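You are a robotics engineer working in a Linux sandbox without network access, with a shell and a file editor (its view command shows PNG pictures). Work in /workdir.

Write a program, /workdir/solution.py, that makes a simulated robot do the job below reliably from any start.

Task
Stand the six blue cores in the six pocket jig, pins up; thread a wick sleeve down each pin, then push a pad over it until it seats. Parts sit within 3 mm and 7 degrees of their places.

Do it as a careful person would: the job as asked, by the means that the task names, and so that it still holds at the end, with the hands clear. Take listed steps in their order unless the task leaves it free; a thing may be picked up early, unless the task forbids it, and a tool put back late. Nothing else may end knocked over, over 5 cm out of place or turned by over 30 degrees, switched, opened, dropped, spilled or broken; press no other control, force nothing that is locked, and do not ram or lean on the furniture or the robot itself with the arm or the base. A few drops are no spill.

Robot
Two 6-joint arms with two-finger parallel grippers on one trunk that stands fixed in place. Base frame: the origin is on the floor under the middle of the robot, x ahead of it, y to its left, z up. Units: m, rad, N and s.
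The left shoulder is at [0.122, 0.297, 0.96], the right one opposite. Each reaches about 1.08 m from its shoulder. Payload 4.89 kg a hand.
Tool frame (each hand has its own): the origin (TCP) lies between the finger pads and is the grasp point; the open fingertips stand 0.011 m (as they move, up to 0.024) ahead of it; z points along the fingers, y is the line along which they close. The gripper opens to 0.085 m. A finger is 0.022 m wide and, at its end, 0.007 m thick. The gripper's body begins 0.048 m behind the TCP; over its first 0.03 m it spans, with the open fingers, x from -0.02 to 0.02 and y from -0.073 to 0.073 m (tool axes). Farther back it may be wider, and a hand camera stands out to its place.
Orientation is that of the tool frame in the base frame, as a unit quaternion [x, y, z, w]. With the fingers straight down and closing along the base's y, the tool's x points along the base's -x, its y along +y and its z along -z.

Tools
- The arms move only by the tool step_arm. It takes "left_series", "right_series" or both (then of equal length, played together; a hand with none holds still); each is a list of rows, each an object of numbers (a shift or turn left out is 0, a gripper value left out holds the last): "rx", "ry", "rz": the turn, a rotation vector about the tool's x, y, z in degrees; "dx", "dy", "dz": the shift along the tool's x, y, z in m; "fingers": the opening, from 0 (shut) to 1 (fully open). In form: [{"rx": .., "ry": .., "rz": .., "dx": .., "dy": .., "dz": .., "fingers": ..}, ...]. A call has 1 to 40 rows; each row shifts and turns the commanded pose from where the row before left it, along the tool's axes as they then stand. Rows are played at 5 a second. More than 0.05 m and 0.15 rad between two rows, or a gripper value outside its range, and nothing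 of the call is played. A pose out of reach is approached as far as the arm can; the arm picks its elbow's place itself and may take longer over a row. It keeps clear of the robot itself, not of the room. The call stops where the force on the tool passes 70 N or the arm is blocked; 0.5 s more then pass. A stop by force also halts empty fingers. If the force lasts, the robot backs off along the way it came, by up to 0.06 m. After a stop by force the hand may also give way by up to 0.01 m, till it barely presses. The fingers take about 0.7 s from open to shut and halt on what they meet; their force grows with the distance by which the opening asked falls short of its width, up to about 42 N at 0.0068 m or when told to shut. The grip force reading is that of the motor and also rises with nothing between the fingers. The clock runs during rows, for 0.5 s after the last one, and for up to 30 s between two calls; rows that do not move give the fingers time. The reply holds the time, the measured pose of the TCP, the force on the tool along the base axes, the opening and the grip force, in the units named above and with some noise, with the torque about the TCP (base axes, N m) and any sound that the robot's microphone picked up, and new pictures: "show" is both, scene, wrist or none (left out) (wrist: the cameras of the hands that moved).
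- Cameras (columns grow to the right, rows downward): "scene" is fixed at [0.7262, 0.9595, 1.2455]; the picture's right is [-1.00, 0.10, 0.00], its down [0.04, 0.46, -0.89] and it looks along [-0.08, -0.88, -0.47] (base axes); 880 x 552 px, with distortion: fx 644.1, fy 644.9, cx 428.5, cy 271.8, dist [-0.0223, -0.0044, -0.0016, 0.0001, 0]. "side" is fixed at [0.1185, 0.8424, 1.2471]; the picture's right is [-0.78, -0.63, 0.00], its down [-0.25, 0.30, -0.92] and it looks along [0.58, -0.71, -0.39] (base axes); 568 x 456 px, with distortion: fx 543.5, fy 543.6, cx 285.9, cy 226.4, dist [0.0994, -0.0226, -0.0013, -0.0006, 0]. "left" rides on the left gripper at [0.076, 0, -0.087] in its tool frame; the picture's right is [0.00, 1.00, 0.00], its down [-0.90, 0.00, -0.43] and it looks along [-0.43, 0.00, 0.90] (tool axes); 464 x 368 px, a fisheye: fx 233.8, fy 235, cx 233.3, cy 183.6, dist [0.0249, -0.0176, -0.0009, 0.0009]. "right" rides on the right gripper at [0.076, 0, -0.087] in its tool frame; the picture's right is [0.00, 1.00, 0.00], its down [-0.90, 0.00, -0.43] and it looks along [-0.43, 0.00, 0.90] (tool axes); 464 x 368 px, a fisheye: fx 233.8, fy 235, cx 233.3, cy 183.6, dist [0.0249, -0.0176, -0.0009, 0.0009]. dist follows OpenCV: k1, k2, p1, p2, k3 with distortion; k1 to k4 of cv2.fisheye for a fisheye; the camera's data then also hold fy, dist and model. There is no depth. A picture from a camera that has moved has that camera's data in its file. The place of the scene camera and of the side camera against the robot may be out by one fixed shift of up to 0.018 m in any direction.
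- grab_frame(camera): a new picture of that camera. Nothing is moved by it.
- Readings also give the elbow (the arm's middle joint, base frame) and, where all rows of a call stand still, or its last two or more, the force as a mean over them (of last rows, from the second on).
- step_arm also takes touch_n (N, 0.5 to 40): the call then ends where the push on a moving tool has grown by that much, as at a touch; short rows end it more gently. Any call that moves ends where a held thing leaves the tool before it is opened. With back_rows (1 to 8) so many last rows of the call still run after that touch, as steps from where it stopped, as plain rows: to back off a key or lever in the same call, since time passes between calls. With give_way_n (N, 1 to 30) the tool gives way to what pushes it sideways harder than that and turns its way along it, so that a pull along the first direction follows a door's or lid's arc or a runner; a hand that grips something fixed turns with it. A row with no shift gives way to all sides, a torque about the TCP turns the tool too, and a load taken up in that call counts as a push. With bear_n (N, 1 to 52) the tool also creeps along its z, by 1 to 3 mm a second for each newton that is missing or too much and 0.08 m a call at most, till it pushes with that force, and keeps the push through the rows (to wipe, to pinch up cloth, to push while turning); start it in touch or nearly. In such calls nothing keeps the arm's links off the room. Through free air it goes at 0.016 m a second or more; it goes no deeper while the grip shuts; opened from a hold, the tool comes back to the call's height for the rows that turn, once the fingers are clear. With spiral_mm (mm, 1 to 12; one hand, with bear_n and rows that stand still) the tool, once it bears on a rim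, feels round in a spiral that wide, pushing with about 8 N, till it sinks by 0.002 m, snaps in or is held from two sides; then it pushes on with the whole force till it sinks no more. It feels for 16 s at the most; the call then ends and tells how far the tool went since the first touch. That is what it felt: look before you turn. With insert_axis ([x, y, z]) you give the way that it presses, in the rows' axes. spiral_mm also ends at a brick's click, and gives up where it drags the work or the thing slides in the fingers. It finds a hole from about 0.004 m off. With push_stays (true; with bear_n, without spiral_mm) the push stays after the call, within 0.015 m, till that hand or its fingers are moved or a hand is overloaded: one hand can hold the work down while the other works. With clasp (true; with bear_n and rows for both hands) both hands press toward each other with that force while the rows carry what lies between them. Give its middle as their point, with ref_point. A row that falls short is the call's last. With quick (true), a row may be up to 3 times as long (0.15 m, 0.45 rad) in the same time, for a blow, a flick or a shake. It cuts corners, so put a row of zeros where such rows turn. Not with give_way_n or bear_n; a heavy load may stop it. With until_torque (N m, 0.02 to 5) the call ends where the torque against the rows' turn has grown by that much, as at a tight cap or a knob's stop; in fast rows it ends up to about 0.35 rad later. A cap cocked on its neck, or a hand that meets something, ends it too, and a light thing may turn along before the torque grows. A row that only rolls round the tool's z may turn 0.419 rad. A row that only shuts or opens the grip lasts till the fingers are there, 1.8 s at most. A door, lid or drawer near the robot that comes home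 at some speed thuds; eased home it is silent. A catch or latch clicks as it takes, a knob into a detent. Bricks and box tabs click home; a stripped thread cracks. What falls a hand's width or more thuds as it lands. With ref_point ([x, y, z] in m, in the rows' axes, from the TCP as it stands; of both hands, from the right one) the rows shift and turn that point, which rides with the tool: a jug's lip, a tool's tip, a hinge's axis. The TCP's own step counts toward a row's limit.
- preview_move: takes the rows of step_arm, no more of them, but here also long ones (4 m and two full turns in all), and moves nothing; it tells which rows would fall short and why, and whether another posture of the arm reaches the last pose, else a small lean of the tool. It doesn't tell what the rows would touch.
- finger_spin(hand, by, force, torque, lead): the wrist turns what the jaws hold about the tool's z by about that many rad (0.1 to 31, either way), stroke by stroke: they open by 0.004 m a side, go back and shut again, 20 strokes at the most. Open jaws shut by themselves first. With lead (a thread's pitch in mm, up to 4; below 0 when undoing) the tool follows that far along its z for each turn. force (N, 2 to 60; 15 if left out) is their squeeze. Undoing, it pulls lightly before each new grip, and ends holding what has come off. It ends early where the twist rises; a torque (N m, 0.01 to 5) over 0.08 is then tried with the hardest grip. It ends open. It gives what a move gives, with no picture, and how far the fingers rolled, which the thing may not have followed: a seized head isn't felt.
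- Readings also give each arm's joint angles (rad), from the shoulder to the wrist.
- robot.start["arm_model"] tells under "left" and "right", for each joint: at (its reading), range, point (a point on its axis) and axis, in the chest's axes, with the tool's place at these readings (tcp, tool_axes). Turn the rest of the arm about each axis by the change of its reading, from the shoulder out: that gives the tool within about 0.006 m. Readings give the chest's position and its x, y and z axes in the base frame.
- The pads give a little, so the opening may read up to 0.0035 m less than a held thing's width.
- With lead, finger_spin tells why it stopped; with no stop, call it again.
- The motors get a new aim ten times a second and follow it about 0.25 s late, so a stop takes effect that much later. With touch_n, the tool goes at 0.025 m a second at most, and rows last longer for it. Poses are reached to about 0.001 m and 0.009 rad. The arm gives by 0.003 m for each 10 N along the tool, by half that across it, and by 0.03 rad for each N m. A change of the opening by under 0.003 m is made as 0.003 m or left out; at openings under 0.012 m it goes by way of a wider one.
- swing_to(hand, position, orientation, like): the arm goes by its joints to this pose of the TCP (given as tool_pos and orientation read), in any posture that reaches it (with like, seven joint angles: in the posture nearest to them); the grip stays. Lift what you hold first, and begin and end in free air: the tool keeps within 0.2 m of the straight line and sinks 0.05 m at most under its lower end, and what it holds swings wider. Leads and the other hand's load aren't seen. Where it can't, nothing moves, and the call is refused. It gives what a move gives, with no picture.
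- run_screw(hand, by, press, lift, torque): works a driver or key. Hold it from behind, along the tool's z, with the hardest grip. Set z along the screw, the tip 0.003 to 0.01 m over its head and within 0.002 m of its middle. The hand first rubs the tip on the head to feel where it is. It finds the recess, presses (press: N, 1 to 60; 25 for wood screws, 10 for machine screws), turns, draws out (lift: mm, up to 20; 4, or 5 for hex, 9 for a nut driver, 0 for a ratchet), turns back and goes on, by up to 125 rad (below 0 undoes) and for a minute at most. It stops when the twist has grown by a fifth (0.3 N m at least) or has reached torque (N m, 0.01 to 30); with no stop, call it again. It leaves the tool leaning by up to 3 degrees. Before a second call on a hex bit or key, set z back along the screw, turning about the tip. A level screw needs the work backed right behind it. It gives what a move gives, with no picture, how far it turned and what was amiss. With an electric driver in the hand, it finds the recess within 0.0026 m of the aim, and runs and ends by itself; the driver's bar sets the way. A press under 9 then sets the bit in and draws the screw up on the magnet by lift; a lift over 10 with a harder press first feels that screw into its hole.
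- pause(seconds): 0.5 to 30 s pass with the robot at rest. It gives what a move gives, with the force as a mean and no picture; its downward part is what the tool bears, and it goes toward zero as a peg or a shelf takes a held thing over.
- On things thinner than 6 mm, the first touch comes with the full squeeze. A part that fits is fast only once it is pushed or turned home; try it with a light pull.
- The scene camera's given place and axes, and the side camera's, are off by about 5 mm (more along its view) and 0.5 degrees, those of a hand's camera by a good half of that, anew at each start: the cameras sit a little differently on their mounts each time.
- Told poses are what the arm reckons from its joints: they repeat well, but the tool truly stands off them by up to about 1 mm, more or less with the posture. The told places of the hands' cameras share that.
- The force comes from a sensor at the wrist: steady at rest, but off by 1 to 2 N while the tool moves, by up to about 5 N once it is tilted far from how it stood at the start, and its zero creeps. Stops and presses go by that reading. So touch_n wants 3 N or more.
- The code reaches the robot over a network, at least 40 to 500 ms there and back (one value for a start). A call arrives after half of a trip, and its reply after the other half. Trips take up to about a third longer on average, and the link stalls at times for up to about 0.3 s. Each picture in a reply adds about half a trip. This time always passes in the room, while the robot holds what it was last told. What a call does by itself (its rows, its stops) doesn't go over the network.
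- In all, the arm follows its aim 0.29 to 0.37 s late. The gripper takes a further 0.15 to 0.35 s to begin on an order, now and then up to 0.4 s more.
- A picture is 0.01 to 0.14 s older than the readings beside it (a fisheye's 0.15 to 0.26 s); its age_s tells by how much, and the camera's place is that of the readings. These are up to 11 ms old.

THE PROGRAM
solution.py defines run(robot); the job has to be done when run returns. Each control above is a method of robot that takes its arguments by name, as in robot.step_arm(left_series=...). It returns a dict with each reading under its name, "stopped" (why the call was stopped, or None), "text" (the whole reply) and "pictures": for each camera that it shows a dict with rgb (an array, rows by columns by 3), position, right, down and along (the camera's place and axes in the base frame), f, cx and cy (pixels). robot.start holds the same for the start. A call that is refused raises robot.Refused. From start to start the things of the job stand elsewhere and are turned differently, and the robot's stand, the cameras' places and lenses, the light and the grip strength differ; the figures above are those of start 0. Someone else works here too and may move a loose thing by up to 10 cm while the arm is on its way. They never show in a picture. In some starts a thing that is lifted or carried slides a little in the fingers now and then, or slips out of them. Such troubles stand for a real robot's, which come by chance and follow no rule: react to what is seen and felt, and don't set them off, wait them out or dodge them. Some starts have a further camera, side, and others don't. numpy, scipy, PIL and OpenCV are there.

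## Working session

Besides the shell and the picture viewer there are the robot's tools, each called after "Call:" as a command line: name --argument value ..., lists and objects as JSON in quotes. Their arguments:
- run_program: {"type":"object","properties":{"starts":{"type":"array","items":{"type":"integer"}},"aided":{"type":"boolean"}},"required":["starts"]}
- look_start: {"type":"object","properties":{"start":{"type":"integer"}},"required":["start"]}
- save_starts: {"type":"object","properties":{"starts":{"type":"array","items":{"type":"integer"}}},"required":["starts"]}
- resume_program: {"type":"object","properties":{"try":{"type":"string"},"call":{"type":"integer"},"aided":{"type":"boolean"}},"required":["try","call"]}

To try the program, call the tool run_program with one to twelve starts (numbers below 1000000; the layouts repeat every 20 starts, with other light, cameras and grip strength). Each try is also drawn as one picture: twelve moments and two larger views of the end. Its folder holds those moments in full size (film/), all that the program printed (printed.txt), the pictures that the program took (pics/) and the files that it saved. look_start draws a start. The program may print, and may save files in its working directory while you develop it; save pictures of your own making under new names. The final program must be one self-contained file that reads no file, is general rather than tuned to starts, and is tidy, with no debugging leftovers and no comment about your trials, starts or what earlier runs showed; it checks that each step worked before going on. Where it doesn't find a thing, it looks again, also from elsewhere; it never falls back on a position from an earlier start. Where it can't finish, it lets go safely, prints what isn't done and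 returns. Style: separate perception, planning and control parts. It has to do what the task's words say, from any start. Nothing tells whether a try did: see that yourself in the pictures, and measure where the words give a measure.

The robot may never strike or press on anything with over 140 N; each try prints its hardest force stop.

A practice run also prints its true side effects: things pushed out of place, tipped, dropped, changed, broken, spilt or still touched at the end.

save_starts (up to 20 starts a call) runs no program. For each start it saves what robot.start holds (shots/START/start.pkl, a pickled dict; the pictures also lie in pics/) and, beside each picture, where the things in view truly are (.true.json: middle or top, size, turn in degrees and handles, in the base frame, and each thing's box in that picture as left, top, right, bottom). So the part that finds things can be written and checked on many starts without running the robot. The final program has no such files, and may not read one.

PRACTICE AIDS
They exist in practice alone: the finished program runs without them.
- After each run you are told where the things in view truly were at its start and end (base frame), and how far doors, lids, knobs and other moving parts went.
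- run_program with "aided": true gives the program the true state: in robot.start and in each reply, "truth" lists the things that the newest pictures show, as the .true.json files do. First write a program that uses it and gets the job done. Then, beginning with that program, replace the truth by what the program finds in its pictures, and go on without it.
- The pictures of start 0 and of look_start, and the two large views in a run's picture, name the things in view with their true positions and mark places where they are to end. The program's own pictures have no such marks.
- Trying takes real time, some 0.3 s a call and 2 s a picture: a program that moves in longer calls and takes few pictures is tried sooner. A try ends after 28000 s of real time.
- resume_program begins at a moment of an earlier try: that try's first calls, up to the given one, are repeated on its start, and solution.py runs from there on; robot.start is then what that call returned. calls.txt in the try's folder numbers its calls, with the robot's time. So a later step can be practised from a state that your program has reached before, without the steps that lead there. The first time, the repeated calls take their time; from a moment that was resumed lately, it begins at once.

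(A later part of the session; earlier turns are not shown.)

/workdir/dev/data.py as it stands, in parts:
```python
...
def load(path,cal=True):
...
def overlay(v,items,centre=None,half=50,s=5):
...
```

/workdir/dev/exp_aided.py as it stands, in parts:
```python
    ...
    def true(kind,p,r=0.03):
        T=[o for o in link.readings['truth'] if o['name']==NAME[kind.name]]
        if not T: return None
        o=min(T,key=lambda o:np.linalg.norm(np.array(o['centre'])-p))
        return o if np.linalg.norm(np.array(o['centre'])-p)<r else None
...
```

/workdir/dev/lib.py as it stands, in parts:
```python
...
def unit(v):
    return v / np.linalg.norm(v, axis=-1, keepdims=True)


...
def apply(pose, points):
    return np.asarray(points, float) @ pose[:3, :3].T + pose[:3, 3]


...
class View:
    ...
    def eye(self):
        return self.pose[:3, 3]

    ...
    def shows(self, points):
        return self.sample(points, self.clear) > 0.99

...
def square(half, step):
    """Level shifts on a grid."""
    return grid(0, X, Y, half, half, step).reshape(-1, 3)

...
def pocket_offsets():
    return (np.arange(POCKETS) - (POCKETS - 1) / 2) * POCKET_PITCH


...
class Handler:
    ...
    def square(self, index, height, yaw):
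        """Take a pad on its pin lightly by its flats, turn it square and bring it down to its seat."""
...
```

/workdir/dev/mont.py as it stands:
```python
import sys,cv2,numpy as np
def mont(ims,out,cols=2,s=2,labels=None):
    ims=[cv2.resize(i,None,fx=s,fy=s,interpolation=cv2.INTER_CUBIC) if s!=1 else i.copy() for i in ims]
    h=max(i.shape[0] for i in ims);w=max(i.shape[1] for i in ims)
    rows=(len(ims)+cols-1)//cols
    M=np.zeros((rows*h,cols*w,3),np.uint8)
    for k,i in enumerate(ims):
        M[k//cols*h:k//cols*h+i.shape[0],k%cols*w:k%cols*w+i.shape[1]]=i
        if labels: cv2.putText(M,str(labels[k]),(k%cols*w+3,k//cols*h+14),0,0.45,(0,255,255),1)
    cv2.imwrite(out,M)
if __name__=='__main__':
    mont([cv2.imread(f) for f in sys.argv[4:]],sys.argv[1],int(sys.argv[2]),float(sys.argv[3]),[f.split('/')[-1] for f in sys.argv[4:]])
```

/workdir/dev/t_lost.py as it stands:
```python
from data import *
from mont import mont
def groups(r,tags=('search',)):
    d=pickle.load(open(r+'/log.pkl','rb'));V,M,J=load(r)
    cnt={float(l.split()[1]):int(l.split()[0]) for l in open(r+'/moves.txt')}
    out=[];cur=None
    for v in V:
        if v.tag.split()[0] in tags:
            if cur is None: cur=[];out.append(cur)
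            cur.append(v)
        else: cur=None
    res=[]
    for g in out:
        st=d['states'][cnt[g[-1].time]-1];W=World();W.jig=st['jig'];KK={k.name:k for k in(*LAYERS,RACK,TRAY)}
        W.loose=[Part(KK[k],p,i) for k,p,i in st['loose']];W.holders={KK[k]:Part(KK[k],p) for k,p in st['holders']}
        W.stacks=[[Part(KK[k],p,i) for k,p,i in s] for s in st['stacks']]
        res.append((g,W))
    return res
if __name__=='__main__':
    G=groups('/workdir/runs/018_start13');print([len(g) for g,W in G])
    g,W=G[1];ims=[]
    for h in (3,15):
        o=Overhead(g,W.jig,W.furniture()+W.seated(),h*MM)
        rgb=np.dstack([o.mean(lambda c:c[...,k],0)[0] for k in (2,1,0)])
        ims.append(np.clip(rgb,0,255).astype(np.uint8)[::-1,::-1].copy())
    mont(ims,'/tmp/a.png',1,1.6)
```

Call:
run_program --starts '[119,200,202,203,205,206,209,211,214,213,216,219]' --aided true

```text
start 119: the program ran to its end; ended at 1226 s after 375 calls; force stops 0; side effects: none; picture: runs/021_start119/film.png
truly, at the start (base frame, m): blue core middle [0.7, 0.405, 0.773], turned 95.0 degrees; blue core middle [0.701, 0.349, 0.773], turned 91.0 degrees; blue core middle [0.702, 0.293, 0.773], turned 85.0 degrees; blue core middle [0.795, 0.406, 0.773], turned -90.0 degrees; blue core middle [0.796, 0.35, 0.773], turned -95.0 degrees; blue core middle [0.797, 0.295, 0.773], turned -87.0 degrees; bored pad middle [0.618, -0.076, 0.769], turned -92.0 degrees; bored pad middle [0.689, -0.234, 0.769], turned 160.0 degrees; bored pad middle [0.723, -0.144, 0.769], turned 9.0 degrees; bored pad middle [0.892, 0.106, 0.769], turned -86.0 degrees; bored pad middle [0.632, -0.28, 0.769], turned 163.0 degrees; bored pad middle [0.761, -0.335, 0.769], turned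 39.0 degrees; wick holder middle [0.701, 0.046, 0.766], turned -88.0 degrees; shallow core tray middle [0.748, 0.35, 0.767], turned -89.0 degrees; sample stand middle [0.795, -0.204, 0.806], turned -90.0 degrees; belt start key middle [0.89, -0.272, 0.825], slid to -0.0 (shut 0.0, open 0.005)
truly, at the end (base frame, m): blue core middle [0.79, 0.18, 0.806], turned 90.0 degrees; long wick sleeve middle [0.79, 0.036, 0.823], turned -83.0 degrees; blue core middle [0.79, 0.084, 0.806], turned 90.0 degrees; long wick sleeve middle [0.791, -0.012, 0.823], turned -77.0 degrees; blue core middle [0.79, -0.012, 0.806], turned 90.0 degrees; blue core middle [0.79, 0.132, 0.806], turned 91.0 degrees; blue core middle [0.79, 0.036, 0.806], turned 91.0 degrees; long wick sleeve middle [0.79, 0.084, 0.823], turned -84.0 degrees; blue core middle [0.79, -0.06, 0.806], turned 90.0 degrees; bored pad middle [0.79, 0.18, 0.822], turned 90.0 degrees; bored pad middle [0.79, 0.084, 0.822], turned 90.0 degrees; bored pad middle [0.79, 0.132, 0.822], turned 90.0 degrees; bored pad middle [0.79, -0.06, 0.822], turned -90.0 degrees; bored pad middle [0.79, 0.036, 0.822], turned 87.0 degrees; bored pad middle [0.79, -0.012, 0.822], turned -89.0 degrees
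truly, parts that move: belt start key slides from 0 (shut) to 5 (open) mm: -0 at the start, -0 to -0 on the way, -0 at the end; middle right parts cabinet drawer slides from 0 (shut) to 125 (open) mm: 0 at the start, 0 to 0 on the way, 0 at the end; belt stop key slides from 0 (shut) to 5 (open) mm: -0 at the start, -0 to -0 on the way, -0 at the end
Setback: a sleeve has slipped out of the right hand.
All six cores stand in the jig, each with its sleeve and pad.

start 200: the program ran to its end; ended at 1447 s after 422 calls; force stops 0; side effects: none; picture: runs/021_start200/film.png
truly, at the start (base frame, m): blue core middle [0.725, 0.467, 0.773], turned 110.0 degrees; long wick sleeve middle [0.71, 0.253, 0.776], turned -83.0 degrees; blue core middle [0.741, 0.413, 0.773], turned 106.0 degrees; long wick sleeve middle [0.714, 0.219, 0.776], turned -83.0 degrees; blue core middle [0.756, 0.359, 0.773], turned 100.0 degrees; long wick sleeve middle [0.718, 0.186, 0.776], turned -83.0 degrees; blue core middle [0.816, 0.493, 0.773], turned -75.0 degrees; long wick sleeve middle [0.721, 0.152, 0.776], turned -83.0 degrees; blue core middle [0.832, 0.439, 0.773], turned -80.0 degrees; long wick sleeve middle [0.725, 0.118, 0.776], turned -83.0 degrees; blue core middle [0.847, 0.385, 0.773], turned -72.0 degrees; long wick sleeve middle [0.729, 0.084, 0.776], turned -83.0 degrees; bored pad middle [0.751, 0.014, 0.769], turned -89.0 degrees; bored pad middle [0.681, -0.107, 0.769], turned -91.0 degrees; bored pad middle [0.76, -0.051, 0.769], turned 137.0 degrees; bored pad middle [0.801, -0.196, 0.769], turned 148.0 degrees
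truly, at the end (base frame, m): blue core middle [0.84, 0.184, 0.806], turned 90.0 degrees; blue core middle [0.84, 0.136, 0.806], turned 90.0 degrees; blue core middle [0.84, 0.04, 0.806], turned 90.0 degrees; blue core middle [0.84, 0.28, 0.806], turned 90.0 degrees; blue core middle [0.84, 0.232, 0.806], turned 90.0 degrees; blue core middle [0.84, 0.088, 0.806], turned 90.0 degrees; bored pad middle [0.84, 0.232, 0.822], turned 89.0 degrees; bored pad middle [0.84, 0.04, 0.822], turned 90.0 degrees; bored pad middle [0.84, 0.184, 0.822], turned -92.0 degrees; bored pad middle [0.84, 0.28, 0.822], turned 89.0 degrees; bored pad middle [0.84, 0.136, 0.822], turned -91.0 degrees; bored pad middle [0.84, 0.088, 0.822], turned 91.0 degrees
Setback: the core met something on its way down.
All six cores stand in the jig, each with its sleeve and pad.

start 202: the program ran to its end; ended at 1074 s after 322 calls; force stops 0; side effects: none; picture: runs/021_start202/film.png
truly, at the start (base frame, m): blue core middle [0.612, 0.421, 0.773], turned 100.0 degrees; long wick sleeve middle [0.66, 0.05, 0.776], turned -85.0 degrees; blue core middle [0.617, 0.365, 0.773], turned 96.0 degrees; long wick sleeve middle [0.664, 0.016, 0.776], turned -85.0 degrees; blue core middle [0.623, 0.309, 0.773], turned 89.0 degrees; long wick sleeve middle [0.667, -0.018, 0.776], turned -85.0 degrees; blue core middle [0.706, 0.43, 0.773], turned -86.0 degrees; long wick sleeve middle [0.67, -0.052, 0.776], turned -85.0 degrees; blue core middle [0.712, 0.374, 0.773], turned -91.0 degrees; long wick sleeve middle [0.673, -0.086, 0.776], turned -85.0 degrees; blue core middle [0.717, 0.318, 0.773], turned -82.0 degrees; long wick sleeve middle [0.676, -0.12, 0.776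], turned -85.0 degrees; bored pad middle [0.672, -0.381, 0.769], turned -167.0 degrees; bored pad middle [0.623, 0.188, 0.769], turned 167.0 degrees; bored pad middle [0.591, 0.131, 0.769], turned 52.0 degrees; bored pad middle [0.679, 0.192, 0.769], turned -48.0 degrees
truly, at the end (base frame, m): blue core middle [0.74, 0.18, 0.806], turned 90.0 degrees; long wick sleeve middle [0.74, 0.18, 0.823], turned -86.0 degrees; blue core middle [0.74, 0.084, 0.806], turned 90.0 degrees; blue core middle [0.74, -0.012, 0.806], turned 90.0 degrees; long wick sleeve middle [0.74, 0.084, 0.823], turned -71.0 degrees; blue core middle [0.74, 0.132, 0.806], turned 90.0 degrees; blue core middle [0.74, 0.036, 0.806], turned 90.0 degrees; blue core middle [0.74, -0.06, 0.806], turned 90.0 degrees; bored pad middle [0.74, 0.084, 0.822], turned -92.0 degrees; bored pad middle [0.74, 0.036, 0.822], turned 90.0 degrees; bored pad middle [0.74, -0.012, 0.822], turned -91.0 degrees; bored pad middle [0.74, -0.06, 0.822], turned 90.0 degrees; bored pad middle [0.74, 0.132, 0.822], turned 90.0 degrees; bored pad middle [0.74, 0.18, 0.822], turned 92.0 degrees; shallow core tray middle [0.664, 0.369, 0.767], turned -85.0 degrees
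All six cores stand in the jig, each with its sleeve and pad.

start 203: the program ran to its end; ended at 1263 s after 384 calls; force stops 0; side effects: none; picture: runs/021_start203/film.png
truly, at the start (base frame, m): blue core middle [0.72, 0.518, 0.773], turned 104.0 degrees; long wick sleeve middle [0.653, 0.245, 0.776], turned -100.0 degrees; blue core middle [0.73, 0.463, 0.773], turned 100.0 degrees; long wick sleeve middle [0.647, 0.212, 0.776], turned -100.0 degrees; blue core middle [0.739, 0.408, 0.773], turned 94.0 degrees; long wick sleeve middle [0.641, 0.178, 0.776], turned -100.0 degrees; blue core middle [0.814, 0.534, 0.773], turned -82.0 degrees; long wick sleeve middle [0.636, 0.145, 0.776], turned -100.0 degrees; blue core middle [0.823, 0.479, 0.773], turned -87.0 degrees; long wick sleeve middle [0.63, 0.111, 0.776], turned -100.0 degrees; blue core middle [0.833, 0.424, 0.773], turned -78.0 degrees; long wick sleeve middle [0.624, 0.078, 0.776], turned -100.0 degrees; bored pad middle [0.651, -0.028, 0.769], turned 19.0 degrees; bored pad middle [0.717, -0.057, 0.769], turned 109.0 degrees; bored pad middle [0.812, -0.24, 0.769], turned -150.0 degrees; bored pad middle [0.877, 0.187, 0.769], turned -5.0 degrees
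truly, at the end (base frame, m): blue core middle [0.79, 0.232, 0.806], turned 90.0 degrees; blue core middle [0.79, 0.136, 0.806], turned 90.0 degrees; blue core middle [0.79, 0.04, 0.806], turned 90.0 degrees; blue core middle [0.79, 0.28, 0.806], turned 90.0 degrees; blue core middle [0.79, 0.184, 0.806], turned 90.0 degrees; blue core middle [0.79, 0.088, 0.806], turned 90.0 degrees; bored pad middle [0.79, 0.232, 0.822], turned 91.0 degrees; bored pad middle [0.79, 0.28, 0.822], turned -90.0 degrees; bored pad middle [0.79, 0.136, 0.822], turned -91.0 degrees; bored pad middle [0.79, 0.04, 0.822], turned -90.0 degrees; bored pad middle [0.79, 0.088, 0.822], turned 90.0 degrees; bored pad middle [0.79, 0.184, 0.822], turned 91.0 degrees
Setback: a sleeve has slipped out of the left hand.
All six cores stand in the jig, each with its sleeve and pad.

start 205: the program ran to its end; ended at 1192 s after 329 calls; force stops 0; side effects: none; picture: runs/021_start205/film.png
truly, at the start (base frame, m): blue core middle [0.744, 0.408, 0.773], turned 97.0 degrees; long wick sleeve middle [0.691, 0.122, 0.776], turned -101.0 degrees; blue core middle [0.746, 0.352, 0.773], turned 92.0 degrees; long wick sleeve middle [0.685, 0.089, 0.776], turned -101.0 degrees; blue core middle [0.748, 0.296, 0.773], turned 86.0 degrees; long wick sleeve middle [0.679, 0.056, 0.776], turned -101.0 degrees; blue core middle [0.838, 0.411, 0.773], turned -89.0 degrees; long wick sleeve middle [0.672, 0.022, 0.776], turned -101.0 degrees; blue core middle [0.841, 0.355, 0.773], turned -94.0 degrees; long wick sleeve middle [0.666, -0.011, 0.776], turned -101.0 degrees; blue core middle [0.843, 0.3, 0.773], turned -86.0 degrees; long wick sleeve middle [0.66, -0.045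, 0.776], turned -101.0 degrees; bored pad middle [0.642, -0.282, 0.769], turned -46.0 degrees; bored pad middle [0.589, -0.199, 0.769], turned -103.0 degrees; bored pad middle [0.787, -0.383, 0.769], turned -115.0 degrees; bored pad middle [0.719, -0.261, 0.769], turned -85.0 degrees
truly, at the end (base frame, m): blue core middle [0.79, 0.132, 0.806], turned 90.0 degrees; long wick sleeve middle [0.79, -0.012, 0.823], turned -101.0 degrees; blue core middle [0.79, 0.036, 0.806], turned 90.0 degrees; blue core middle [0.79, -0.06, 0.806], turned 90.0 degrees; blue core middle [0.79, 0.179, 0.806], turned 90.0 degrees; blue core middle [0.79, 0.084, 0.806], turned 90.0 degrees; long wick sleeve middle [0.79, 0.084, 0.823], turned -104.0 degrees; blue core middle [0.79, -0.012, 0.806], turned 90.0 degrees; long wick sleeve middle [0.79, 0.036, 0.823], turned -97.0 degrees; bored pad middle [0.79, 0.036, 0.822], turned -89.0 degrees; bored pad middle [0.79, 0.132, 0.822], turned 90.0 degrees; bored pad middle [0.79, -0.012, 0.822], turned 91.0 degrees; bored pad middle [0.79, 0.084, 0.822], turned 89.0 degrees; bored pad middle [0.79, -0.06, 0.822], turned 89.0 degrees; bored pad middle [0.79, 0.179, 0.822], turned 91.0 degrees
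Setback: a core is not where it was seen.
All six cores stand in the jig, each with its sleeve and pad.

start 206: the program ran to its end; ended at 1430 s after 402 calls; force stops 0; side effects: none; picture: runs/021_start206/film.png
truly, at the start (base frame, m): blue core middle [0.871, 0.412, 0.773], turned 90.0 degrees; long wick sleeve middle [0.775, 0.145, 0.776], turned -90.0 degrees; blue core middle [0.867, 0.357, 0.773], turned 86.0 degrees; long wick sleeve middle [0.775, 0.111, 0.776], turned -90.0 degrees; blue core middle [0.863, 0.301, 0.773], turned 79.0 degrees; blue core middle [0.966, 0.405, 0.773], turned -96.0 degrees; blue core middle [0.962, 0.35, 0.773], turned -101.0 degrees; blue core middle [0.957, 0.294, 0.773], turned -92.0 degrees; bored pad middle [0.834, 0.076, 0.769], turned -136.0 degrees; bored pad middle [0.716, 0.112, 0.769], turned -93.0 degrees; bored pad middle [0.87, -0.345, 0.769], turned -131.0 degrees; bored pad middle [0.704, -0.092, 0.769], turned 159.0 degrees; bored pad middle [0.766, -0.11, 0.769], turned 118.0 degrees; bored pad middle [0.77, -0.366, 0.769], turned 94.0 degrees; wick holder middle [0.775, 0.06, 0.766], turned -90.0 degrees; sample stand middle [0.895, -0.204, 0.806], turned -90.0 degrees
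truly, at the end (base frame, m): blue core middle [0.89, 0.084, 0.806], turned 90.0 degrees; blue core middle [0.89, 0.036, 0.806], turned 90.0 degrees; blue core middle [0.89, -0.012, 0.806], turned 90.0 degrees; blue core middle [0.89, 0.132, 0.806], turned 90.0 degrees; blue core middle [0.89, 0.179, 0.806], turned -90.0 degrees; blue core middle [0.89, -0.06, 0.806], turned 90.0 degrees; bored pad middle [0.89, -0.06, 0.822], turned 91.0 degrees; bored pad middle [0.89, -0.012, 0.822], turned 91.0 degrees; bored pad middle [0.89, 0.084, 0.822], turned 90.0 degrees; bored pad middle [0.89, 0.132, 0.822], turned -89.0 degrees; bored pad middle [0.89, 0.179, 0.822], turned -90.0 degrees; bored pad middle [0.89, 0.036, 0.822], turned -93.0 degrees; reservoir pad middle [0.27, 0.731, 0.675], turned 20.0 degrees; top drawer tower drawer middle [0.2, 0.787, 0.729], slid to 0.0 (shut 0.0, open 0.304)
truly, parts that move: middle right parts cabinet drawer slides from 0 (shut) to 125 (open) mm: 0 at the start, 0 to 0 on the way, 0 at the end; bottom right parts cabinet drawer slides from 0 (shut) to 125 (open) mm: 0 at the start, 0 to 0 on the way, 0 at the end; middle left parts cabinet drawer slides from 0 (shut) to 125 (open) mm: 0 at the start, 0 to 0 on the way, 0 at the end; bottom left parts cabinet drawer slides from 0 (shut) to 125 (open) mm: 0 at the start, 0 to 0 on the way, 0 at the end; top drawer tower drawer slides from 0 (shut) to 304 (open) mm: 0 at the start, 0 to 0 on the way, 0 at the end; belt stop key slides from 0 (shut) to 5 (open) mm: -0 at the start, -0 to -0 on the way, -0 at the end; counter zero key slides from 0 (shut) to 5 (open) mm: -0 at the start, -0 to -0 on the way, -0 at the end; emergency stop slides from 0 (shut) to 9 (open) mm: -0 at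 the start, -0 to -0 on the way, -0 at the end
Setback: a core has slipped out of the left hand.
Setback: no core is within reach.
All six cores stand in the jig, each with its sleeve and pad.

start 209: the program ran to its end; ended at 1334 s after 415 calls; force stops 0; side effects: none; picture: runs/021_start209/film.png
truly, at the start (base frame, m): blue core middle [0.813, 0.47, 0.773], turned 103.0 degrees; blue core middle [0.822, 0.415, 0.773], turned 99.0 degrees; blue core middle [0.83, 0.36, 0.773], turned 92.0 degrees; blue core middle [0.907, 0.485, 0.773], turned -83.0 degrees; blue core middle [0.915, 0.429, 0.773], turned -88.0 degrees; blue core middle [0.924, 0.374, 0.773], turned -79.0 degrees; bored pad middle [0.705, -0.115, 0.769], turned 50.0 degrees; bored pad middle [0.805, -0.14, 0.769], turned -100.0 degrees; bored pad middle [0.769, 0.005, 0.769], turned 83.0 degrees; bored pad middle [0.984, 0.146, 0.769], turned 118.0 degrees; bored pad middle [0.756, -0.31, 0.769], turned -128.0 degrees; bored pad middle [0.905, -0.08, 0.769], turned 142.0 degrees; wick holder middle [0.75, 0.172, 0.766], turned -108.0 degrees; sample stand middle [0.895, -0.154, 0.806], turned -90.0 degrees
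truly, at the end (base frame, m): blue core middle [0.89, 0.181, 0.806], turned 90.0 degrees; blue core middle [0.89, 0.086, 0.806], turned 90.0 degrees; blue core middle [0.89, 0.038, 0.806], turned 90.0 degrees; blue core middle [0.89, 0.229, 0.806], turned 90.0 degrees; blue core middle [0.89, 0.134, 0.806], turned 90.0 degrees; blue core middle [0.89, -0.01, 0.806], turned 90.0 degrees; bored pad middle [0.89, 0.086, 0.822], turned -91.0 degrees; bored pad middle [0.89, 0.134, 0.822], turned 90.0 degrees; bored pad middle [0.89, 0.181, 0.822], turned -90.0 degrees; bored pad middle [0.89, -0.01, 0.822], turned 91.0 degrees; bored pad middle [0.89, 0.229, 0.822], turned -91.0 degrees; bored pad middle [0.89, 0.038, 0.822], turned 89.0 degrees
truly, parts that move: middle right parts cabinet drawer slides from 0 (shut) to 125 (open) mm: 0 at the start, 0 to 0 on the way, 0 at the end; bottom right parts cabinet drawer slides from 0 (shut) to 125 (open) mm: 0 at the start, 0 to 0 on the way, 0 at the end; middle third parts cabinet drawer slides from 0 (shut) to 125 (open) mm: 0 at the start, 0 to 0 on the way, 0 at the end; bottom third parts cabinet drawer slides from 0 (shut) to 125 (open) mm: 0 at the start, 0 to 0 on the way, 0 at the end; top right parts cabinet drawer slides from 0 (shut) to 125 (open) mm: 0 at the start, 0 to 0 on the way, 0 at the end; belt stop key slides from 0 (shut) to 5 (open) mm: -0 at the start, -0 to -0 on the way, -0 at the end; counter zero key slides from 0 (shut) to 5 (open) mm: -0 at the start, -0 to -0 on the way, -0 at the end; belt start key slides from 0 (shut) to 5 (open) mm: -0 at the start, -0 to -0 on the way, -0 at the end
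All six cores stand in the jig, each with its sleeve and pad.

start 211: the program ran to its end; ended at 1037 s after 305 calls; force stops 0; side effects: none; picture: runs/021_start211/film.png
truly, at the start (base frame, m): blue core middle [0.705, 0.42, 0.773], turned 72.0 degrees; long wick sleeve middle [0.604, 0.102, 0.776], turned -89.0 degrees; blue core middle [0.684, 0.368, 0.773], turned 68.0 degrees; long wick sleeve middle [0.604, 0.068, 0.776], turned -89.0 degrees; blue core middle [0.662, 0.316, 0.773], turned 61.0 degrees; long wick sleeve middle [0.605, 0.034, 0.776], turned -89.0 degrees; blue core middle [0.793, 0.384, 0.773], turned -114.0 degrees; long wick sleeve middle [0.605, 0.0, 0.776], turned -89.0 degrees; blue core middle [0.771, 0.332, 0.773], turned -119.0 degrees; long wick sleeve middle [0.605, -0.034, 0.776], turned -89.0 degrees; blue core middle [0.75, 0.28, 0.773], turned -110.0 degrees; long wick sleeve middle [0.606, -0.068, 0.776], turned -89.0 degrees; bored pad middle [0.589, -0.127, 0.769], turned -93.0 degrees; bored pad middle [0.577, -0.253, 0.769], turned -53.0 degrees; bored pad middle [0.616, -0.188, 0.769], turned 120.0 degrees; bored pad middle [0.832, 0.065, 0.769], turned -126.0 degrees
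truly, at the end (base frame, m): blue core middle [0.69, 0.18, 0.806], turned 90.0 degrees; long wick sleeve middle [0.69, -0.012, 0.823], turned -81.0 degrees; blue core middle [0.69, 0.084, 0.806], turned 90.0 degrees; long wick sleeve middle [0.69, -0.061, 0.823], turned -80.0 degrees; blue core middle [0.69, -0.012, 0.806], turned 89.0 degrees; long wick sleeve middle [0.69, 0.18, 0.823], turned -85.0 degrees; blue core middle [0.69, 0.132, 0.806], turned 90.0 degrees; long wick sleeve middle [0.69, 0.132, 0.823], turned -92.0 degrees; blue core middle [0.69, 0.036, 0.806], turned 90.0 degrees; long wick sleeve middle [0.69, 0.084, 0.823], turned -85.0 degrees; blue core middle [0.69, -0.061, 0.806], turned 90.0 degrees; long wick sleeve middle [0.69, 0.036, 0.823], turned -97.0 degrees; bored pad middle [0.69, 0.132, 0.822], turned 91.0 degrees; bored pad middle [0.69, 0.036, 0.822], turned 88.0 degrees; bored pad middle [0.69, 0.084, 0.822], turned -91.0 degrees; bored pad middle [0.69, -0.061, 0.822], turned 89.0 degrees
All six cores stand in the jig, each with its sleeve and pad.

start 214: the program ran to its end; ended at 1237 s after 344 calls; force stops 0; side effects: none; picture: runs/021_start214/film.png
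truly, at the start (base frame, m): blue core middle [0.639, 0.535, 0.773], turned 97.0 degrees; long wick sleeve middle [0.639, 0.322, 0.776], turned -113.0 degrees; blue core middle [0.641, 0.479, 0.773], turned 93.0 degrees; long wick sleeve middle [0.626, 0.29, 0.776], turned -113.0 degrees; blue core middle [0.644, 0.423, 0.773], turned 87.0 degrees; long wick sleeve middle [0.613, 0.259, 0.776], turned -113.0 degrees; blue core middle [0.733, 0.54, 0.773], turned -88.0 degrees; long wick sleeve middle [0.599, 0.227, 0.776], turned -113.0 degrees; blue core middle [0.736, 0.484, 0.773], turned -93.0 degrees; long wick sleeve middle [0.586, 0.196, 0.776], turned -113.0 degrees; blue core middle [0.739, 0.428, 0.773], turned -85.0 degrees; long wick sleeve middle [0.573, 0.165, 0.776], turned -113.0 degrees; bored pad middle [0.758, -0.271, 0.769], turned 164.0 degrees; bored pad middle [0.683, -0.137, 0.769], turned -178.0 degrees; bored pad middle [0.579, -0.157, 0.769], turned -99.0 degrees; bored pad middle [0.63, 0.099, 0.769], turned 123.0 degrees
truly, at the end (base frame, m): blue core middle [0.74, 0.28, 0.806], turned 90.0 degrees; long wick sleeve middle [0.74, 0.232, 0.823], turned -109.0 degrees; blue core middle [0.74, 0.184, 0.806], turned 90.0 degrees; long wick sleeve middle [0.74, 0.184, 0.823], turned -117.0 degrees; blue core middle [0.74, 0.088, 0.806], turned 90.0 degrees; blue core middle [0.74, 0.232, 0.806], turned 90.0 degrees; blue core middle [0.74, 0.135, 0.806], turned 90.0 degrees; long wick sleeve middle [0.74, 0.087, 0.823], turned -111.0 degrees; blue core middle [0.74, 0.039, 0.806], turned 90.0 degrees; bored pad middle [0.74, 0.088, 0.822], turned 89.0 degrees; bored pad middle [0.74, 0.232, 0.822], turned -90.0 degrees; bored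 pad middle [0.74, 0.184, 0.822], turned -89.0 degrees; bored pad middle [0.74, 0.039, 0.822], turned -88.0 degrees; bored pad middle [0.74, 0.28, 0.822], turned 92.0 degrees; bored pad middle [0.74, 0.135, 0.822], turned 90.0 degrees; shallow core tray middle [0.689, 0.481, 0.767], turned -87.0 degrees
All six cores stand in the jig, each with its sleeve and pad.

start 213: the program ran to its end; ended at 1116 s after 334 calls; force stops 0; side effects: none; picture: runs/021_start213/film.png
truly, at the start (base frame, m): blue core middle [0.739, 0.418, 0.773], turned 83.0 degrees; blue core middle [0.727, 0.364, 0.773], turned 79.0 degrees; blue core middle [0.716, 0.309, 0.773], turned 72.0 degrees; blue core middle [0.831, 0.4, 0.773], turned -103.0 degrees; blue core middle [0.82, 0.345, 0.773], turned -108.0 degrees; blue core middle [0.809, 0.29, 0.773], turned -99.0 degrees; bored pad middle [0.927, 0.091, 0.769], turned 178.0 degrees; bored pad middle [0.746, -0.096, 0.769], turned 40.0 degrees; bored pad middle [0.751, -0.165, 0.769], turned -124.0 degrees; bored pad middle [0.687, -0.099, 0.769], turned -96.0 degrees; bored pad middle [0.82, -0.118, 0.769], turned 90.0 degrees; bored pad middle [0.736, -0.292, 0.769], turned 111.0 degrees; shallow core tray middle [0.774, 0.354, 0.767], turned -101.0 degrees; sample stand middle [0.845, -0.204, 0.806], turned -90.0 degrees; belt start key middle [0.94, -0.272, 0.825], slid to -0.0 (shut 0.0, open 0.005); wick holder middle [0.757, 0.075, 0.766], turned -99.0 degrees
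truly, at the end (base frame, m): blue core middle [0.84, 0.179, 0.806], turned 90.0 degrees; blue core middle [0.84, 0.084, 0.806], turned 90.0 degrees; blue core middle [0.84, -0.012, 0.806], turned 90.0 degrees; long wick sleeve middle [0.84, -0.012, 0.823], turned -104.0 degrees; blue core middle [0.84, 0.132, 0.806], turned 90.0 degrees; blue core middle [0.84, 0.036, 0.806], turned 90.0 degrees; blue core middle [0.84, -0.06, 0.806], turned 90.0 degrees; bored pad middle [0.84, -0.06, 0.822], turned 91.0 degrees; bored pad middle [0.84, 0.179, 0.822], turned -93.0 degrees; bored pad middle [0.84, 0.084, 0.822], turned 88.0 degrees; bored pad middle [0.84, 0.132, 0.822], turned -90.0 degrees; bored pad middle [0.84, 0.036, 0.822], turned 90.0 degrees; bored pad middle [0.84, -0.012, 0.822], turned -89.0 degrees
truly, parts that move: belt start key slides from 0 (shut) to 5 (open) mm: -0 at the start, -0 to -0 on the way, -0 at the end; bottom left parts cabinet drawer slides from 0 (shut) to 125 (open) mm: 0 at the start, 0 to 0 on the way, 0 at the end; middle right parts cabinet drawer slides from 0 (shut) to 125 (open) mm: 0 at the start, 0 to 0 on the way, 0 at the end; top right parts cabinet drawer slides from 0 (shut) to 125 (open) mm: 0 at the start, 0 to 0 on the way, 0 at the end; belt stop key slides from 0 (shut) to 5 (open) mm: -0 at the start, -0 to -0 on the way, -0 at the end; middle third parts cabinet drawer slides from 0 (shut) to 125 (open) mm: 0 at the start, 0 to 0 on the way, 0 at the end; top third parts cabinet drawer slides from 0 (shut) to 125 (open) mm: 0 at the start, 0 to 0 on the way, 0 at the end
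Setback: a pad is not where it was seen.
All six cores stand in the jig, each with its sleeve and pad.

start 216: the program ran to its end; ended at 1275 s after 356 calls; force stops 0; side effects: none; picture: runs/021_start216/film.png
truly, at the start (base frame, m): blue core middle [0.798, 0.486, 0.773], turned 107.0 degrees; blue core middle [0.811, 0.431, 0.773], turned 103.0 degrees; blue core middle [0.823, 0.377, 0.773], turned 97.0 degrees; blue core middle [0.89, 0.507, 0.773], turned -78.0 degrees; blue core middle [0.903, 0.452, 0.773], turned -83.0 degrees; blue core middle [0.916, 0.398, 0.773], turned -75.0 degrees; bored pad middle [0.781, -0.121, 0.769], turned -106.0 degrees; bored pad middle [0.663, -0.136, 0.769], turned 89.0 degrees; bored pad middle [0.743, -0.05, 0.769], turned 154.0 degrees; bored pad middle [0.66, 0.035, 0.769], turned 104.0 degrees; bored pad middle [0.852, -0.195, 0.769], turned -137.0 degrees; bored pad middle [0.871, -0.017, 0.772], turned 24.0 degrees; wick holder middle [0.734, 0.095, 0.766], turned -92.0 degrees; sample stand middle [0.845, -0.104, 0.806], turned -90.0 degrees
truly, at the end (base frame, m): blue core middle [0.84, 0.231, 0.806], turned 90.0 degrees; blue core middle [0.84, 0.135, 0.806], turned 90.0 degrees; blue core middle [0.84, 0.039, 0.806], turned 90.0 degrees; blue core middle [0.84, 0.279, 0.806], turned 90.0 degrees; blue core middle [0.84, 0.183, 0.806], turned 90.0 degrees; blue core middle [0.84, 0.088, 0.806], turned 90.0 degrees; bored pad middle [0.84, 0.183, 0.822], turned 91.0 degrees; bored pad middle [0.84, 0.088, 0.822], turned -89.0 degrees; bored pad middle [0.84, 0.231, 0.822], turned -91.0 degrees; bored pad middle [0.84, 0.135, 0.822], turned 90.0 degrees; bored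 pad middle [0.84, 0.279, 0.822], turned -90.0 degrees; bored pad middle [0.84, 0.039, 0.822], turned 90.0 degrees
truly, parts that move: middle second parts cabinet drawer slides from 0 (shut) to 125 (open) mm: 0 at the start, 0 to 0 on the way, 0 at the end; bottom second parts cabinet drawer slides from 0 (shut) to 125 (open) mm: 0 at the start, 0 to 0 on the way, 0 at the end; belt start key slides from 0 (shut) to 5 (open) mm: -0 at the start, -0 to -0 on the way, -0 at the end; middle left parts cabinet drawer slides from 0 (shut) to 125 (open) mm: 0 at the start, 0 to 0 on the way, 0 at the end; bottom left parts cabinet drawer slides from 0 (shut) to 125 (open) mm: 0 at the start, 0 to 0 on the way, 0 at the end; middle right parts cabinet drawer slides from 0 (shut) to 125 (open) mm: 0 at the start, 0 to 0 on the way, 0 at the end; top right parts cabinet drawer slides from 0 (shut) to 125 (open) mm: 0 at the start, 0 to 0 on the way, 0 at the end; top left parts cabinet drawer slides from 0 (shut) to 125 (open) mm: 0 at the start, 0 to 0 on the way, 0 at the end
All six cores stand in the jig, each with its sleeve and pad.

start 219: the program ran to its end; ended at 1101 s after 333 calls; force stops 0; side effects: none; picture: runs/021_start219/film.png
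truly, at the start (base frame, m): blue core middle [0.7, 0.405, 0.773], turned 95.0 degrees; long wick sleeve middle [0.698, 0.131, 0.776], turned -88.0 degrees; blue core middle [0.701, 0.349, 0.773], turned 91.0 degrees; long wick sleeve middle [0.699, 0.097, 0.776], turned -88.0 degrees; blue core middle [0.702, 0.293, 0.773], turned 85.0 degrees; long wick sleeve middle [0.7, 0.063, 0.776], turned -88.0 degrees; blue core middle [0.795, 0.406, 0.773], turned -90.0 degrees; long wick sleeve middle [0.702, 0.029, 0.776], turned -88.0 degrees; blue core middle [0.796, 0.35, 0.773], turned -95.0 degrees; long wick sleeve middle [0.703, -0.005, 0.776], turned -88.0 degrees; blue core middle [0.797, 0.295, 0.773], turned -87.0 degrees; long wick sleeve middle [0.704, -0.039, 0.776], turned -88.0 degrees; bored pad middle [0.618, -0.076, 0.769], turned -92.0 degrees; bored pad middle [0.689, -0.234, 0.769], turned 160.0 degrees; bored pad middle [0.723, -0.144, 0.769], turned 9.0 degrees; bored pad middle [0.892, 0.106, 0.769], turned -86.0 degrees
truly, at the end (base frame, m): blue core middle [0.79, 0.18, 0.806], turned 90.0 degrees; long wick sleeve middle [0.79, 0.036, 0.823], turned -87.0 degrees; blue core middle [0.79, 0.084, 0.806], turned 90.0 degrees; long wick sleeve middle [0.79, -0.013, 0.823], turned -96.0 degrees; blue core middle [0.79, -0.012, 0.806], turned 90.0 degrees; long wick sleeve middle [0.791, -0.06, 0.823], turned -86.0 degrees; blue core middle [0.79, 0.131, 0.806], turned 90.0 degrees; long wick sleeve middle [0.79, 0.179, 0.823], turned -91.0 degrees; blue core middle [0.79, 0.036, 0.806], turned 90.0 degrees; long wick sleeve middle [0.79, 0.084, 0.823], turned -93.0 degrees; blue core middle [0.79, -0.061, 0.806], turned 90.0 degrees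; long wick sleeve middle [0.79, 0.132, 0.823], turned -87.0 degrees; bored pad middle [0.79, 0.18, 0.822], turned 90.0 degrees; bored pad middle [0.79, 0.084, 0.822], turned 92.0 degrees; bored pad middle [0.79, 0.131, 0.822], turned 86.0 degrees; bored pad middle [0.79, -0.061, 0.822], turned -92.0 degrees
All six cores stand in the jig, each with its sleeve and pad.
```

View /workdir/start0/pics/000_scene.png

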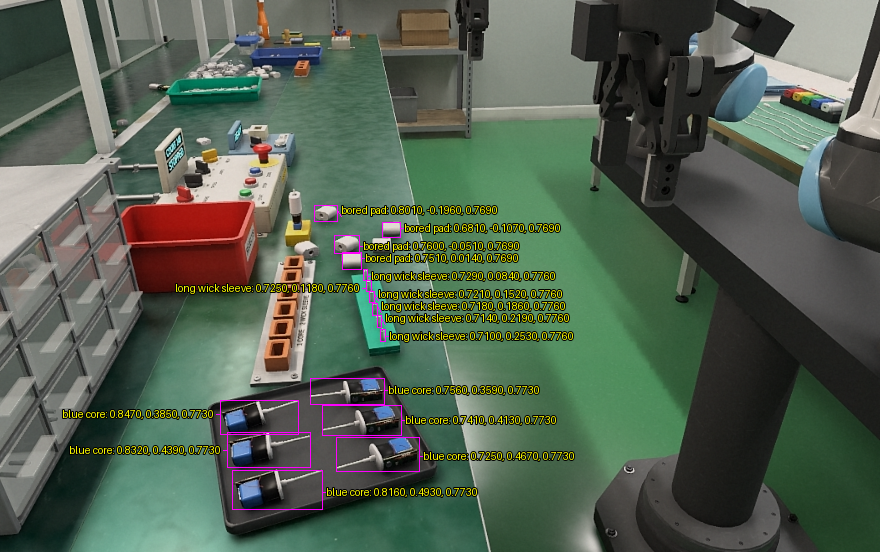

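```bash
cd /workdir; ls start0/pics shots/0 shots/0/pics; python3 - <<'EOF'
import json,glob
seen=set()
for f in glob.glob('/workdir/shots/0/**/*.true.json',recursive=True):
    t=json.load(open(f))
    print(type(t), list(t.keys()) if isinstance(t,dict) else '')
    for o in (t if isinstance(t,list) else t['things']):
        if o['name'] not in seen:
            seen.add(o['name']);print({k:v for k,v in o.items() if k!='box'})
EOF
grep -n -E "SETBACK" runs/021_start206/trace.txt runs/021_start200/trace.txt
```

```text
shots/0:
pics
start.pkl

shots/0/pics:
000_left.json
000_left.png
000_left.true.json
000_right.json
000_right.png
000_right.true.json
000_scene.json
000_scene.png
000_scene.true.json
000_side.json
000_side.png
000_side.true.json

start0/pics:
000_left.json
000_left.png
000_right.json
000_right.png
000_scene.json
000_scene.png
000_side.json
000_side.png
<class 'dict'> ['time_s', 'things']
{'name': 'blue core', 'centre': [0.725, 0.467, 0.773], 'size': [0.032, 0.018, 0.08], 'yaw': 110.0, 'tilt': 86, 'foot_top_z': [0.761, 0.785]}
{'name': 'long wick sleeve', 'centre': [0.71, 0.253, 0.776], 'size': [0.006, 0.006, 0.022], 'yaw': -83.0, 'tilt': 0, 'foot_top_z': [0.765, 0.787]}
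{'name': 'bored pad', 'centre': [0.751, 0.014, 0.769], 'size': [0.032, 0.018, 0.03], 'yaw': -89.0, 'tilt': 90, 'foot_top_z': [0.76, 0.779]}
<class 'dict'> ['time_s', 'things']
<class 'dict'> ['time_s', 'things']
<class 'dict'> ['time_s', 'things']
runs/021_start206/trace.txt:69:233.8 #55 SETBACK a core has slipped out of the left hand
runs/021_start206/trace.txt:175:643.1 #167 SETBACK no core is within reach
runs/021_start200/trace.txt:104:416.3 #112 SETBACK the core met something on its way down
```

```bash
cd /workdir; cat > dev/t_a.py <<'EOF'
from t_lost import *
ims=[]
for r in('021_start206','021_start216'):
    V,M,J=load('/workdir/runs/'+r);J=J['left']
    s=apply(J,[-0.264,-0.005,0.015])
    c=[v for v in V if v.shows(s+square(0.02,0.02)).all() and unit(v.eye-s)[2]<0.75 and v.eye[0]<s[0]-0.05]
    c=sorted(c,key=lambda v:np.linalg.norm(v.eye-s))
    ims+=[overlay(v,[],s,70,3) for v in (c[0],c[6])]
    v=[v for v in V if v.tag.startswith('seated sleeve')][2];p=J[:3,3]+pocket_offsets()[int(v.tag.split()[-1])]*Y+0.015*Z
    ims+=[overlay(v,[],p,105,2)]
mont(ims,'/tmp/a.png',3,1)
EOF
python3 dev/t_a.py
```

```text
(no output)
```

View /tmp/a.png

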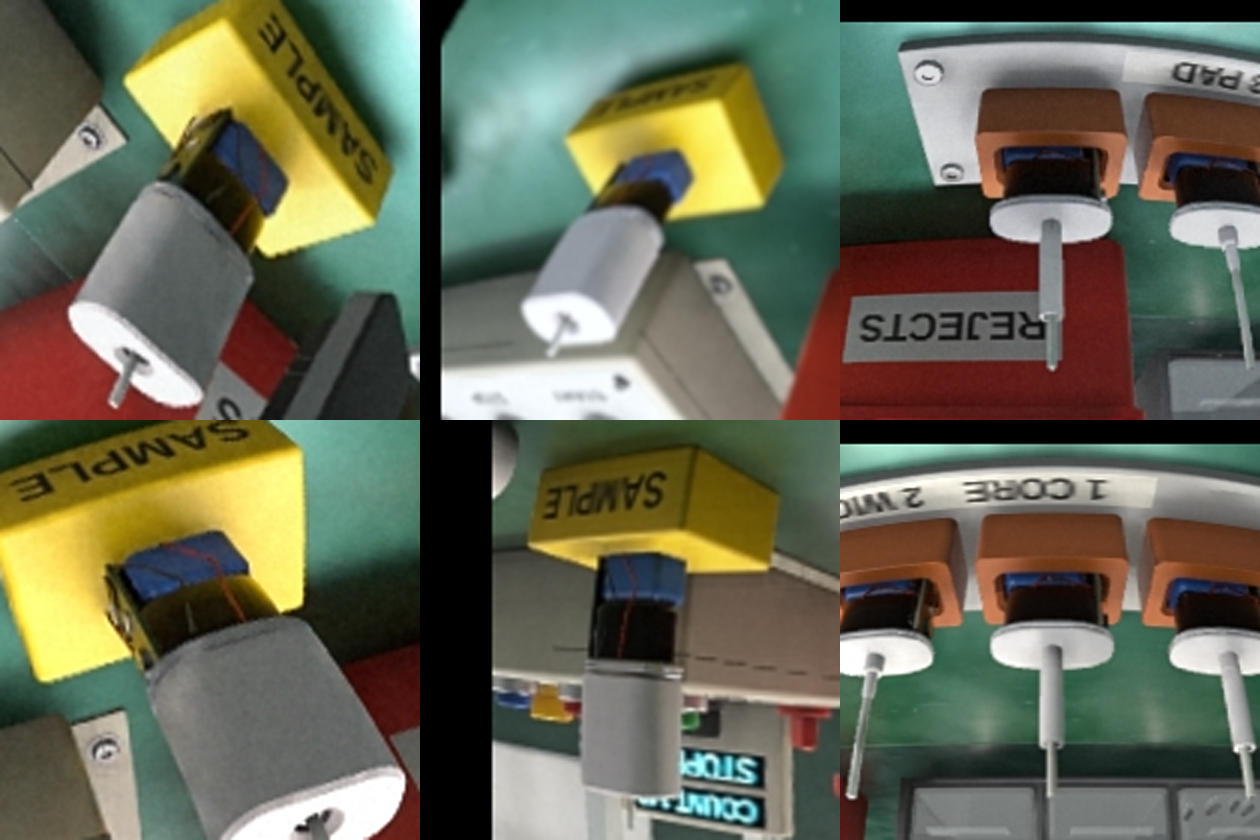

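```bash
cd /workdir; sed -n '94,104p' runs/021_start200/trace.txt | cut -c1-200; grep -E "transfer core|inspect core True" runs/021_start200/trace.txt | cut -c1-200 | tail -7; echo; sed -n '62,70p' runs/021_start206/trace.txt | cut -c1-200; awk 'NR>70' runs/021_start206/trace.txt | grep -E "transfer core|inspect core|SETBACK|stock core|spot core|laid" | cut -c1-200
```

```text
361.4 #95   insert [ 0.23  0.51 -0.77] [0.9, 0.4, 0.0] 27.7
366.2 #98   seated core 4 0.57 [ 0.08  0.09 -0.14] T:[-0.8  0.2 -0.7] yaw 90/-90 tilt 0/0
386.0 #102   inspect core True 3 0.52 T:[-0.5  0.9 -0.9] yaw -75/-76 tilt 86/86 [0.52 0.52 0.36 0.03]
386.0 #102 transfer core left None [332.42  24.46  13.08] tool z [ 0.1   0.03 -0.99] x [-0.96 -0.24 -0.1 ] 28.0 38.0 [0. 0. 0.]
392.4 #103   confirm 0.53 [-0.28  0.05 -0.12] T:[-0.3  0.9 -0.8] yaw -75/-76 tilt 86/86
396.6 #104   down [-0.16  0.78  0.92]
402.3 #107   held [0.46 0.47 0.79 0.  ] [0.13 0.01 0.45] 27.7 T:[-0.3  0.5 -0.5] yaw -60/-60 tilt 87/86
405.8 #108   laid 13.05
409.3 #109   held [0.39 0.39 0.22 0.  ] [-0.06 -0.07  0.23] 27.7 T:[0.3 0.3 0. ] yaw -76/-76 tilt 87/86
413.5 #110   laid -0.12
416.3 #112 SETBACK the core met something on its way down
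505.4 #137 transfer core left None [111.2   69.23   9.89] tool z [ 0.21  0.11 -0.97] x [0.86 0.46 0.23] 2.4 12.4 [0. 0. 0.]
544.0 #148   inspect core True 3 0.55 T:[-0.3  0.1 -0.7] yaw -60/-60 tilt 89/88 [ 0.41  0.55 15.92  0.78]
544.0 #148 transfer core left None [111.17  69.52   9.85] tool z [ 0.2   0.11 -0.97] x [0.85 0.48 0.23] 2.4 12.4 [0. 0. 0.]
581.4 #159   inspect core True 3 0.55 T:[-1.   0.5 -0.5] yaw -59/-59 tilt 88/88 [ 0.44  0.55 13.24  0.6 ]
581.4 #159 transfer core left None [109.75  70.78   9.68] tool z [ 0.19  0.11 -0.97] x [0.84 0.49 0.22] 2.4 12.4 [0. 0. 0.]
618.6 #170   inspect core True 3 0.51 T:[-0.2  0.7 -0.9] yaw -60/-60 tilt 86/86 [ 0.51  0.51  1.53 -0.14]
618.6 #170 transfer core left 5 [110.54  71.54   9.08] tool z [ 0.57  0.32 -0.75] x [0.66 0.37 0.66] 28.0 38.0 [0. 0. 0.]

203.5 #46   held [0.38 0.44 1.99 0.  ] [0.64 0.04 0.33] 27.5 T:[-1.2 -0.6  0.7] yaw 90/90 tilt 1/0
203.5 #46   jig 0.52 [1.18 0.49 0.09]
206.3 #47   insert [ 0.17 -0.39 -0.63] [-0.7, -1.8, 0.5] 27.5
215.8 #50   seated core 0 0.51 [ 0.02 -0.1   1.07] T:[ 0.1  0.2 -0.6] yaw 90/89 tilt 0/0
215.8 #50 transfer core left 1 [289.57 -72.59  13.08] tool z [ 0.64 -0.12 -0.75] x [ 0.74 -0.14  0.66] 28.0 38.0 [0. 0. 0.]
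222.4 #51   confirm 0.63 [ 1.66 -0.42 -0.12] T:[-1.4  0.7  0.5] yaw -101/-101 tilt 86/86
226.4 #52   down [ 0.56 -0.57 -0.11]
233.8 #55 SETBACK a core has slipped out of the left hand
264.2 #65 holder rack 74.05 0.66
264.2 #65   spot core [839.07 355.8  773.52] [0.57 0.57 3.52 0.52]
264.2 #65   spot core [834.68 303.29 773.52] [0.53 0.53 3.23 0.6 ]
264.2 #65   spot core [843.46 409.81 773.52] [0.61 0.61 2.5  1.31]
264.2 #65   spot core [971.72  39.57 773.52] [ 0.54  0.54  2.38 -0.21]
264.2 #65 stock core [353.04  17.34  13.08]
264.2 #65 stock core [296.97  21.94  13.08]
264.2 #65 stock core [ -12.69 -110.11    9.08]
264.2 #65 stock core [241.1   26.1   13.08]
296.7 #69   inspect core True 3 0.46 T:[-0.7  1.1  0.4] yaw -66/-65 tilt 86/86 [0.46 0.46 3.61 0.25]
296.7 #69 transfer core left None [ -13.28 -109.95    9.08] tool z [ 0.63 -0.04 -0.78] x [-0.68 -0.5  -0.53] 2.4 9.4 [0. 0. 0.]
318.3 #75   laid -0.24
340.6 #81   inspect core True 3 0.56 T:[ 0.4 -0.1  0.4] yaw -60/-60 tilt 86/86 [ 0.56  0.56  0.69 -1.38]
340.6 #81 transfer core right 5 [-250.63   91.62    9.08] tool z [-0.44 -0.26 -0.86] x [-0.74 -0.43  0.52] 28.0 38.0 [0. 0. 0.]
388.7 #94   inspect core True 3 0.49 T:[-0.3 -0.3  0.4] yaw 79/79 tilt 86/86 [ 0.49  0.49  2.79 -0.2 ]
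388.7 #94 transfer core left None [241.42  25.88  13.08] tool z [ 0.07 -0.01 -1.  ] x [ 0.98 -0.19  0.07] 28.0 38.0 [0. 0. 0.]
415.9 #100   laid 1.21
428.6 #105   inspect core True 3 0.51 T:[-0.5  0.4  0.4] yaw -90/-90 tilt 86/86 [0.51 0.51 1.36 0.29]
428.6 #105 transfer core left 1 [268.97 149.66   9.08] tool z [ 0.66 -0.01 -0.75] x [-0.75  0.01 -0.66] 28.0 38.0 [0. 0. 0.]
474.1 #117   inspect core True 3 0.52 T:[-0.4  0.2  0.4] yaw 86/86 tilt 86/86 [ 0.52  0.52  1.63 -0.19]
474.1 #117 transfer core left None [296.93  21.62  13.08] tool z [ 0.07 -0.01 -1.  ] x [ 0.99 -0.08  0.07] 28.0 38.0 [0. 0. 0.]
501.9 #123   laid 0.17
514.5 #128   inspect core True 3 0.52 T:[0.2 0.2 0.4] yaw -90/-91 tilt 86/86 [0.52 0.52 0.18 0.07]
514.5 #128 transfer core left 2 [289.17 150.27   9.08] tool z [ 0.66 -0.01 -0.75] x [-0.75  0.01 -0.66] 28.0 38.0 [0. 0. 0.]
558.3 #140   inspect core True 3 0.53 T:[-0.6 -0.3  0.4] yaw 90/89 tilt 86/86 [ 0.53  0.53  1.2  -0.49]
558.3 #140 transfer core left None [352.43  17.31  13.08] tool z [-0.1   0.   -0.99] x [-0.99  0.01  0.1 ] 28.0 38.0 [0. 0. 0.]
581.5 #146   laid -0.15
594.9 #151   inspect core True 3 0.53 T:[-0.3  0.9  0.4] yaw -90/-90 tilt 86/86 [0.53 0.53 0.66 0.17]
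594.9 #151 transfer core left 3 [349.55 149.63   9.08] tool z [ 0.66 -0.   -0.75] x [ 0.75 -0.    0.66] 28.0 38.0 [0. 0. 0.]
643.1 #167 SETBACK no core is within reach
665.8 #174   spot core [997.97 407.13 773.52] [ 0.55  0.55  2.19 -0.53]
771.2 #196 stock core [345.18 -77.74  13.08]
789.3 #200   inspect core True 3 0.53 T:[-0.3 -0.3  0.4] yaw -96/-96 tilt 86/86 [0.53 0.53 0.23 0.2 ]
789.3 #200 transfer core left 4 [345.25 -77.38  13.08] tool z [ 0.65 -0.07 -0.75] x [ 0.75 -0.07  0.66] 28.0 33.0 [0. 0. 0.]
```

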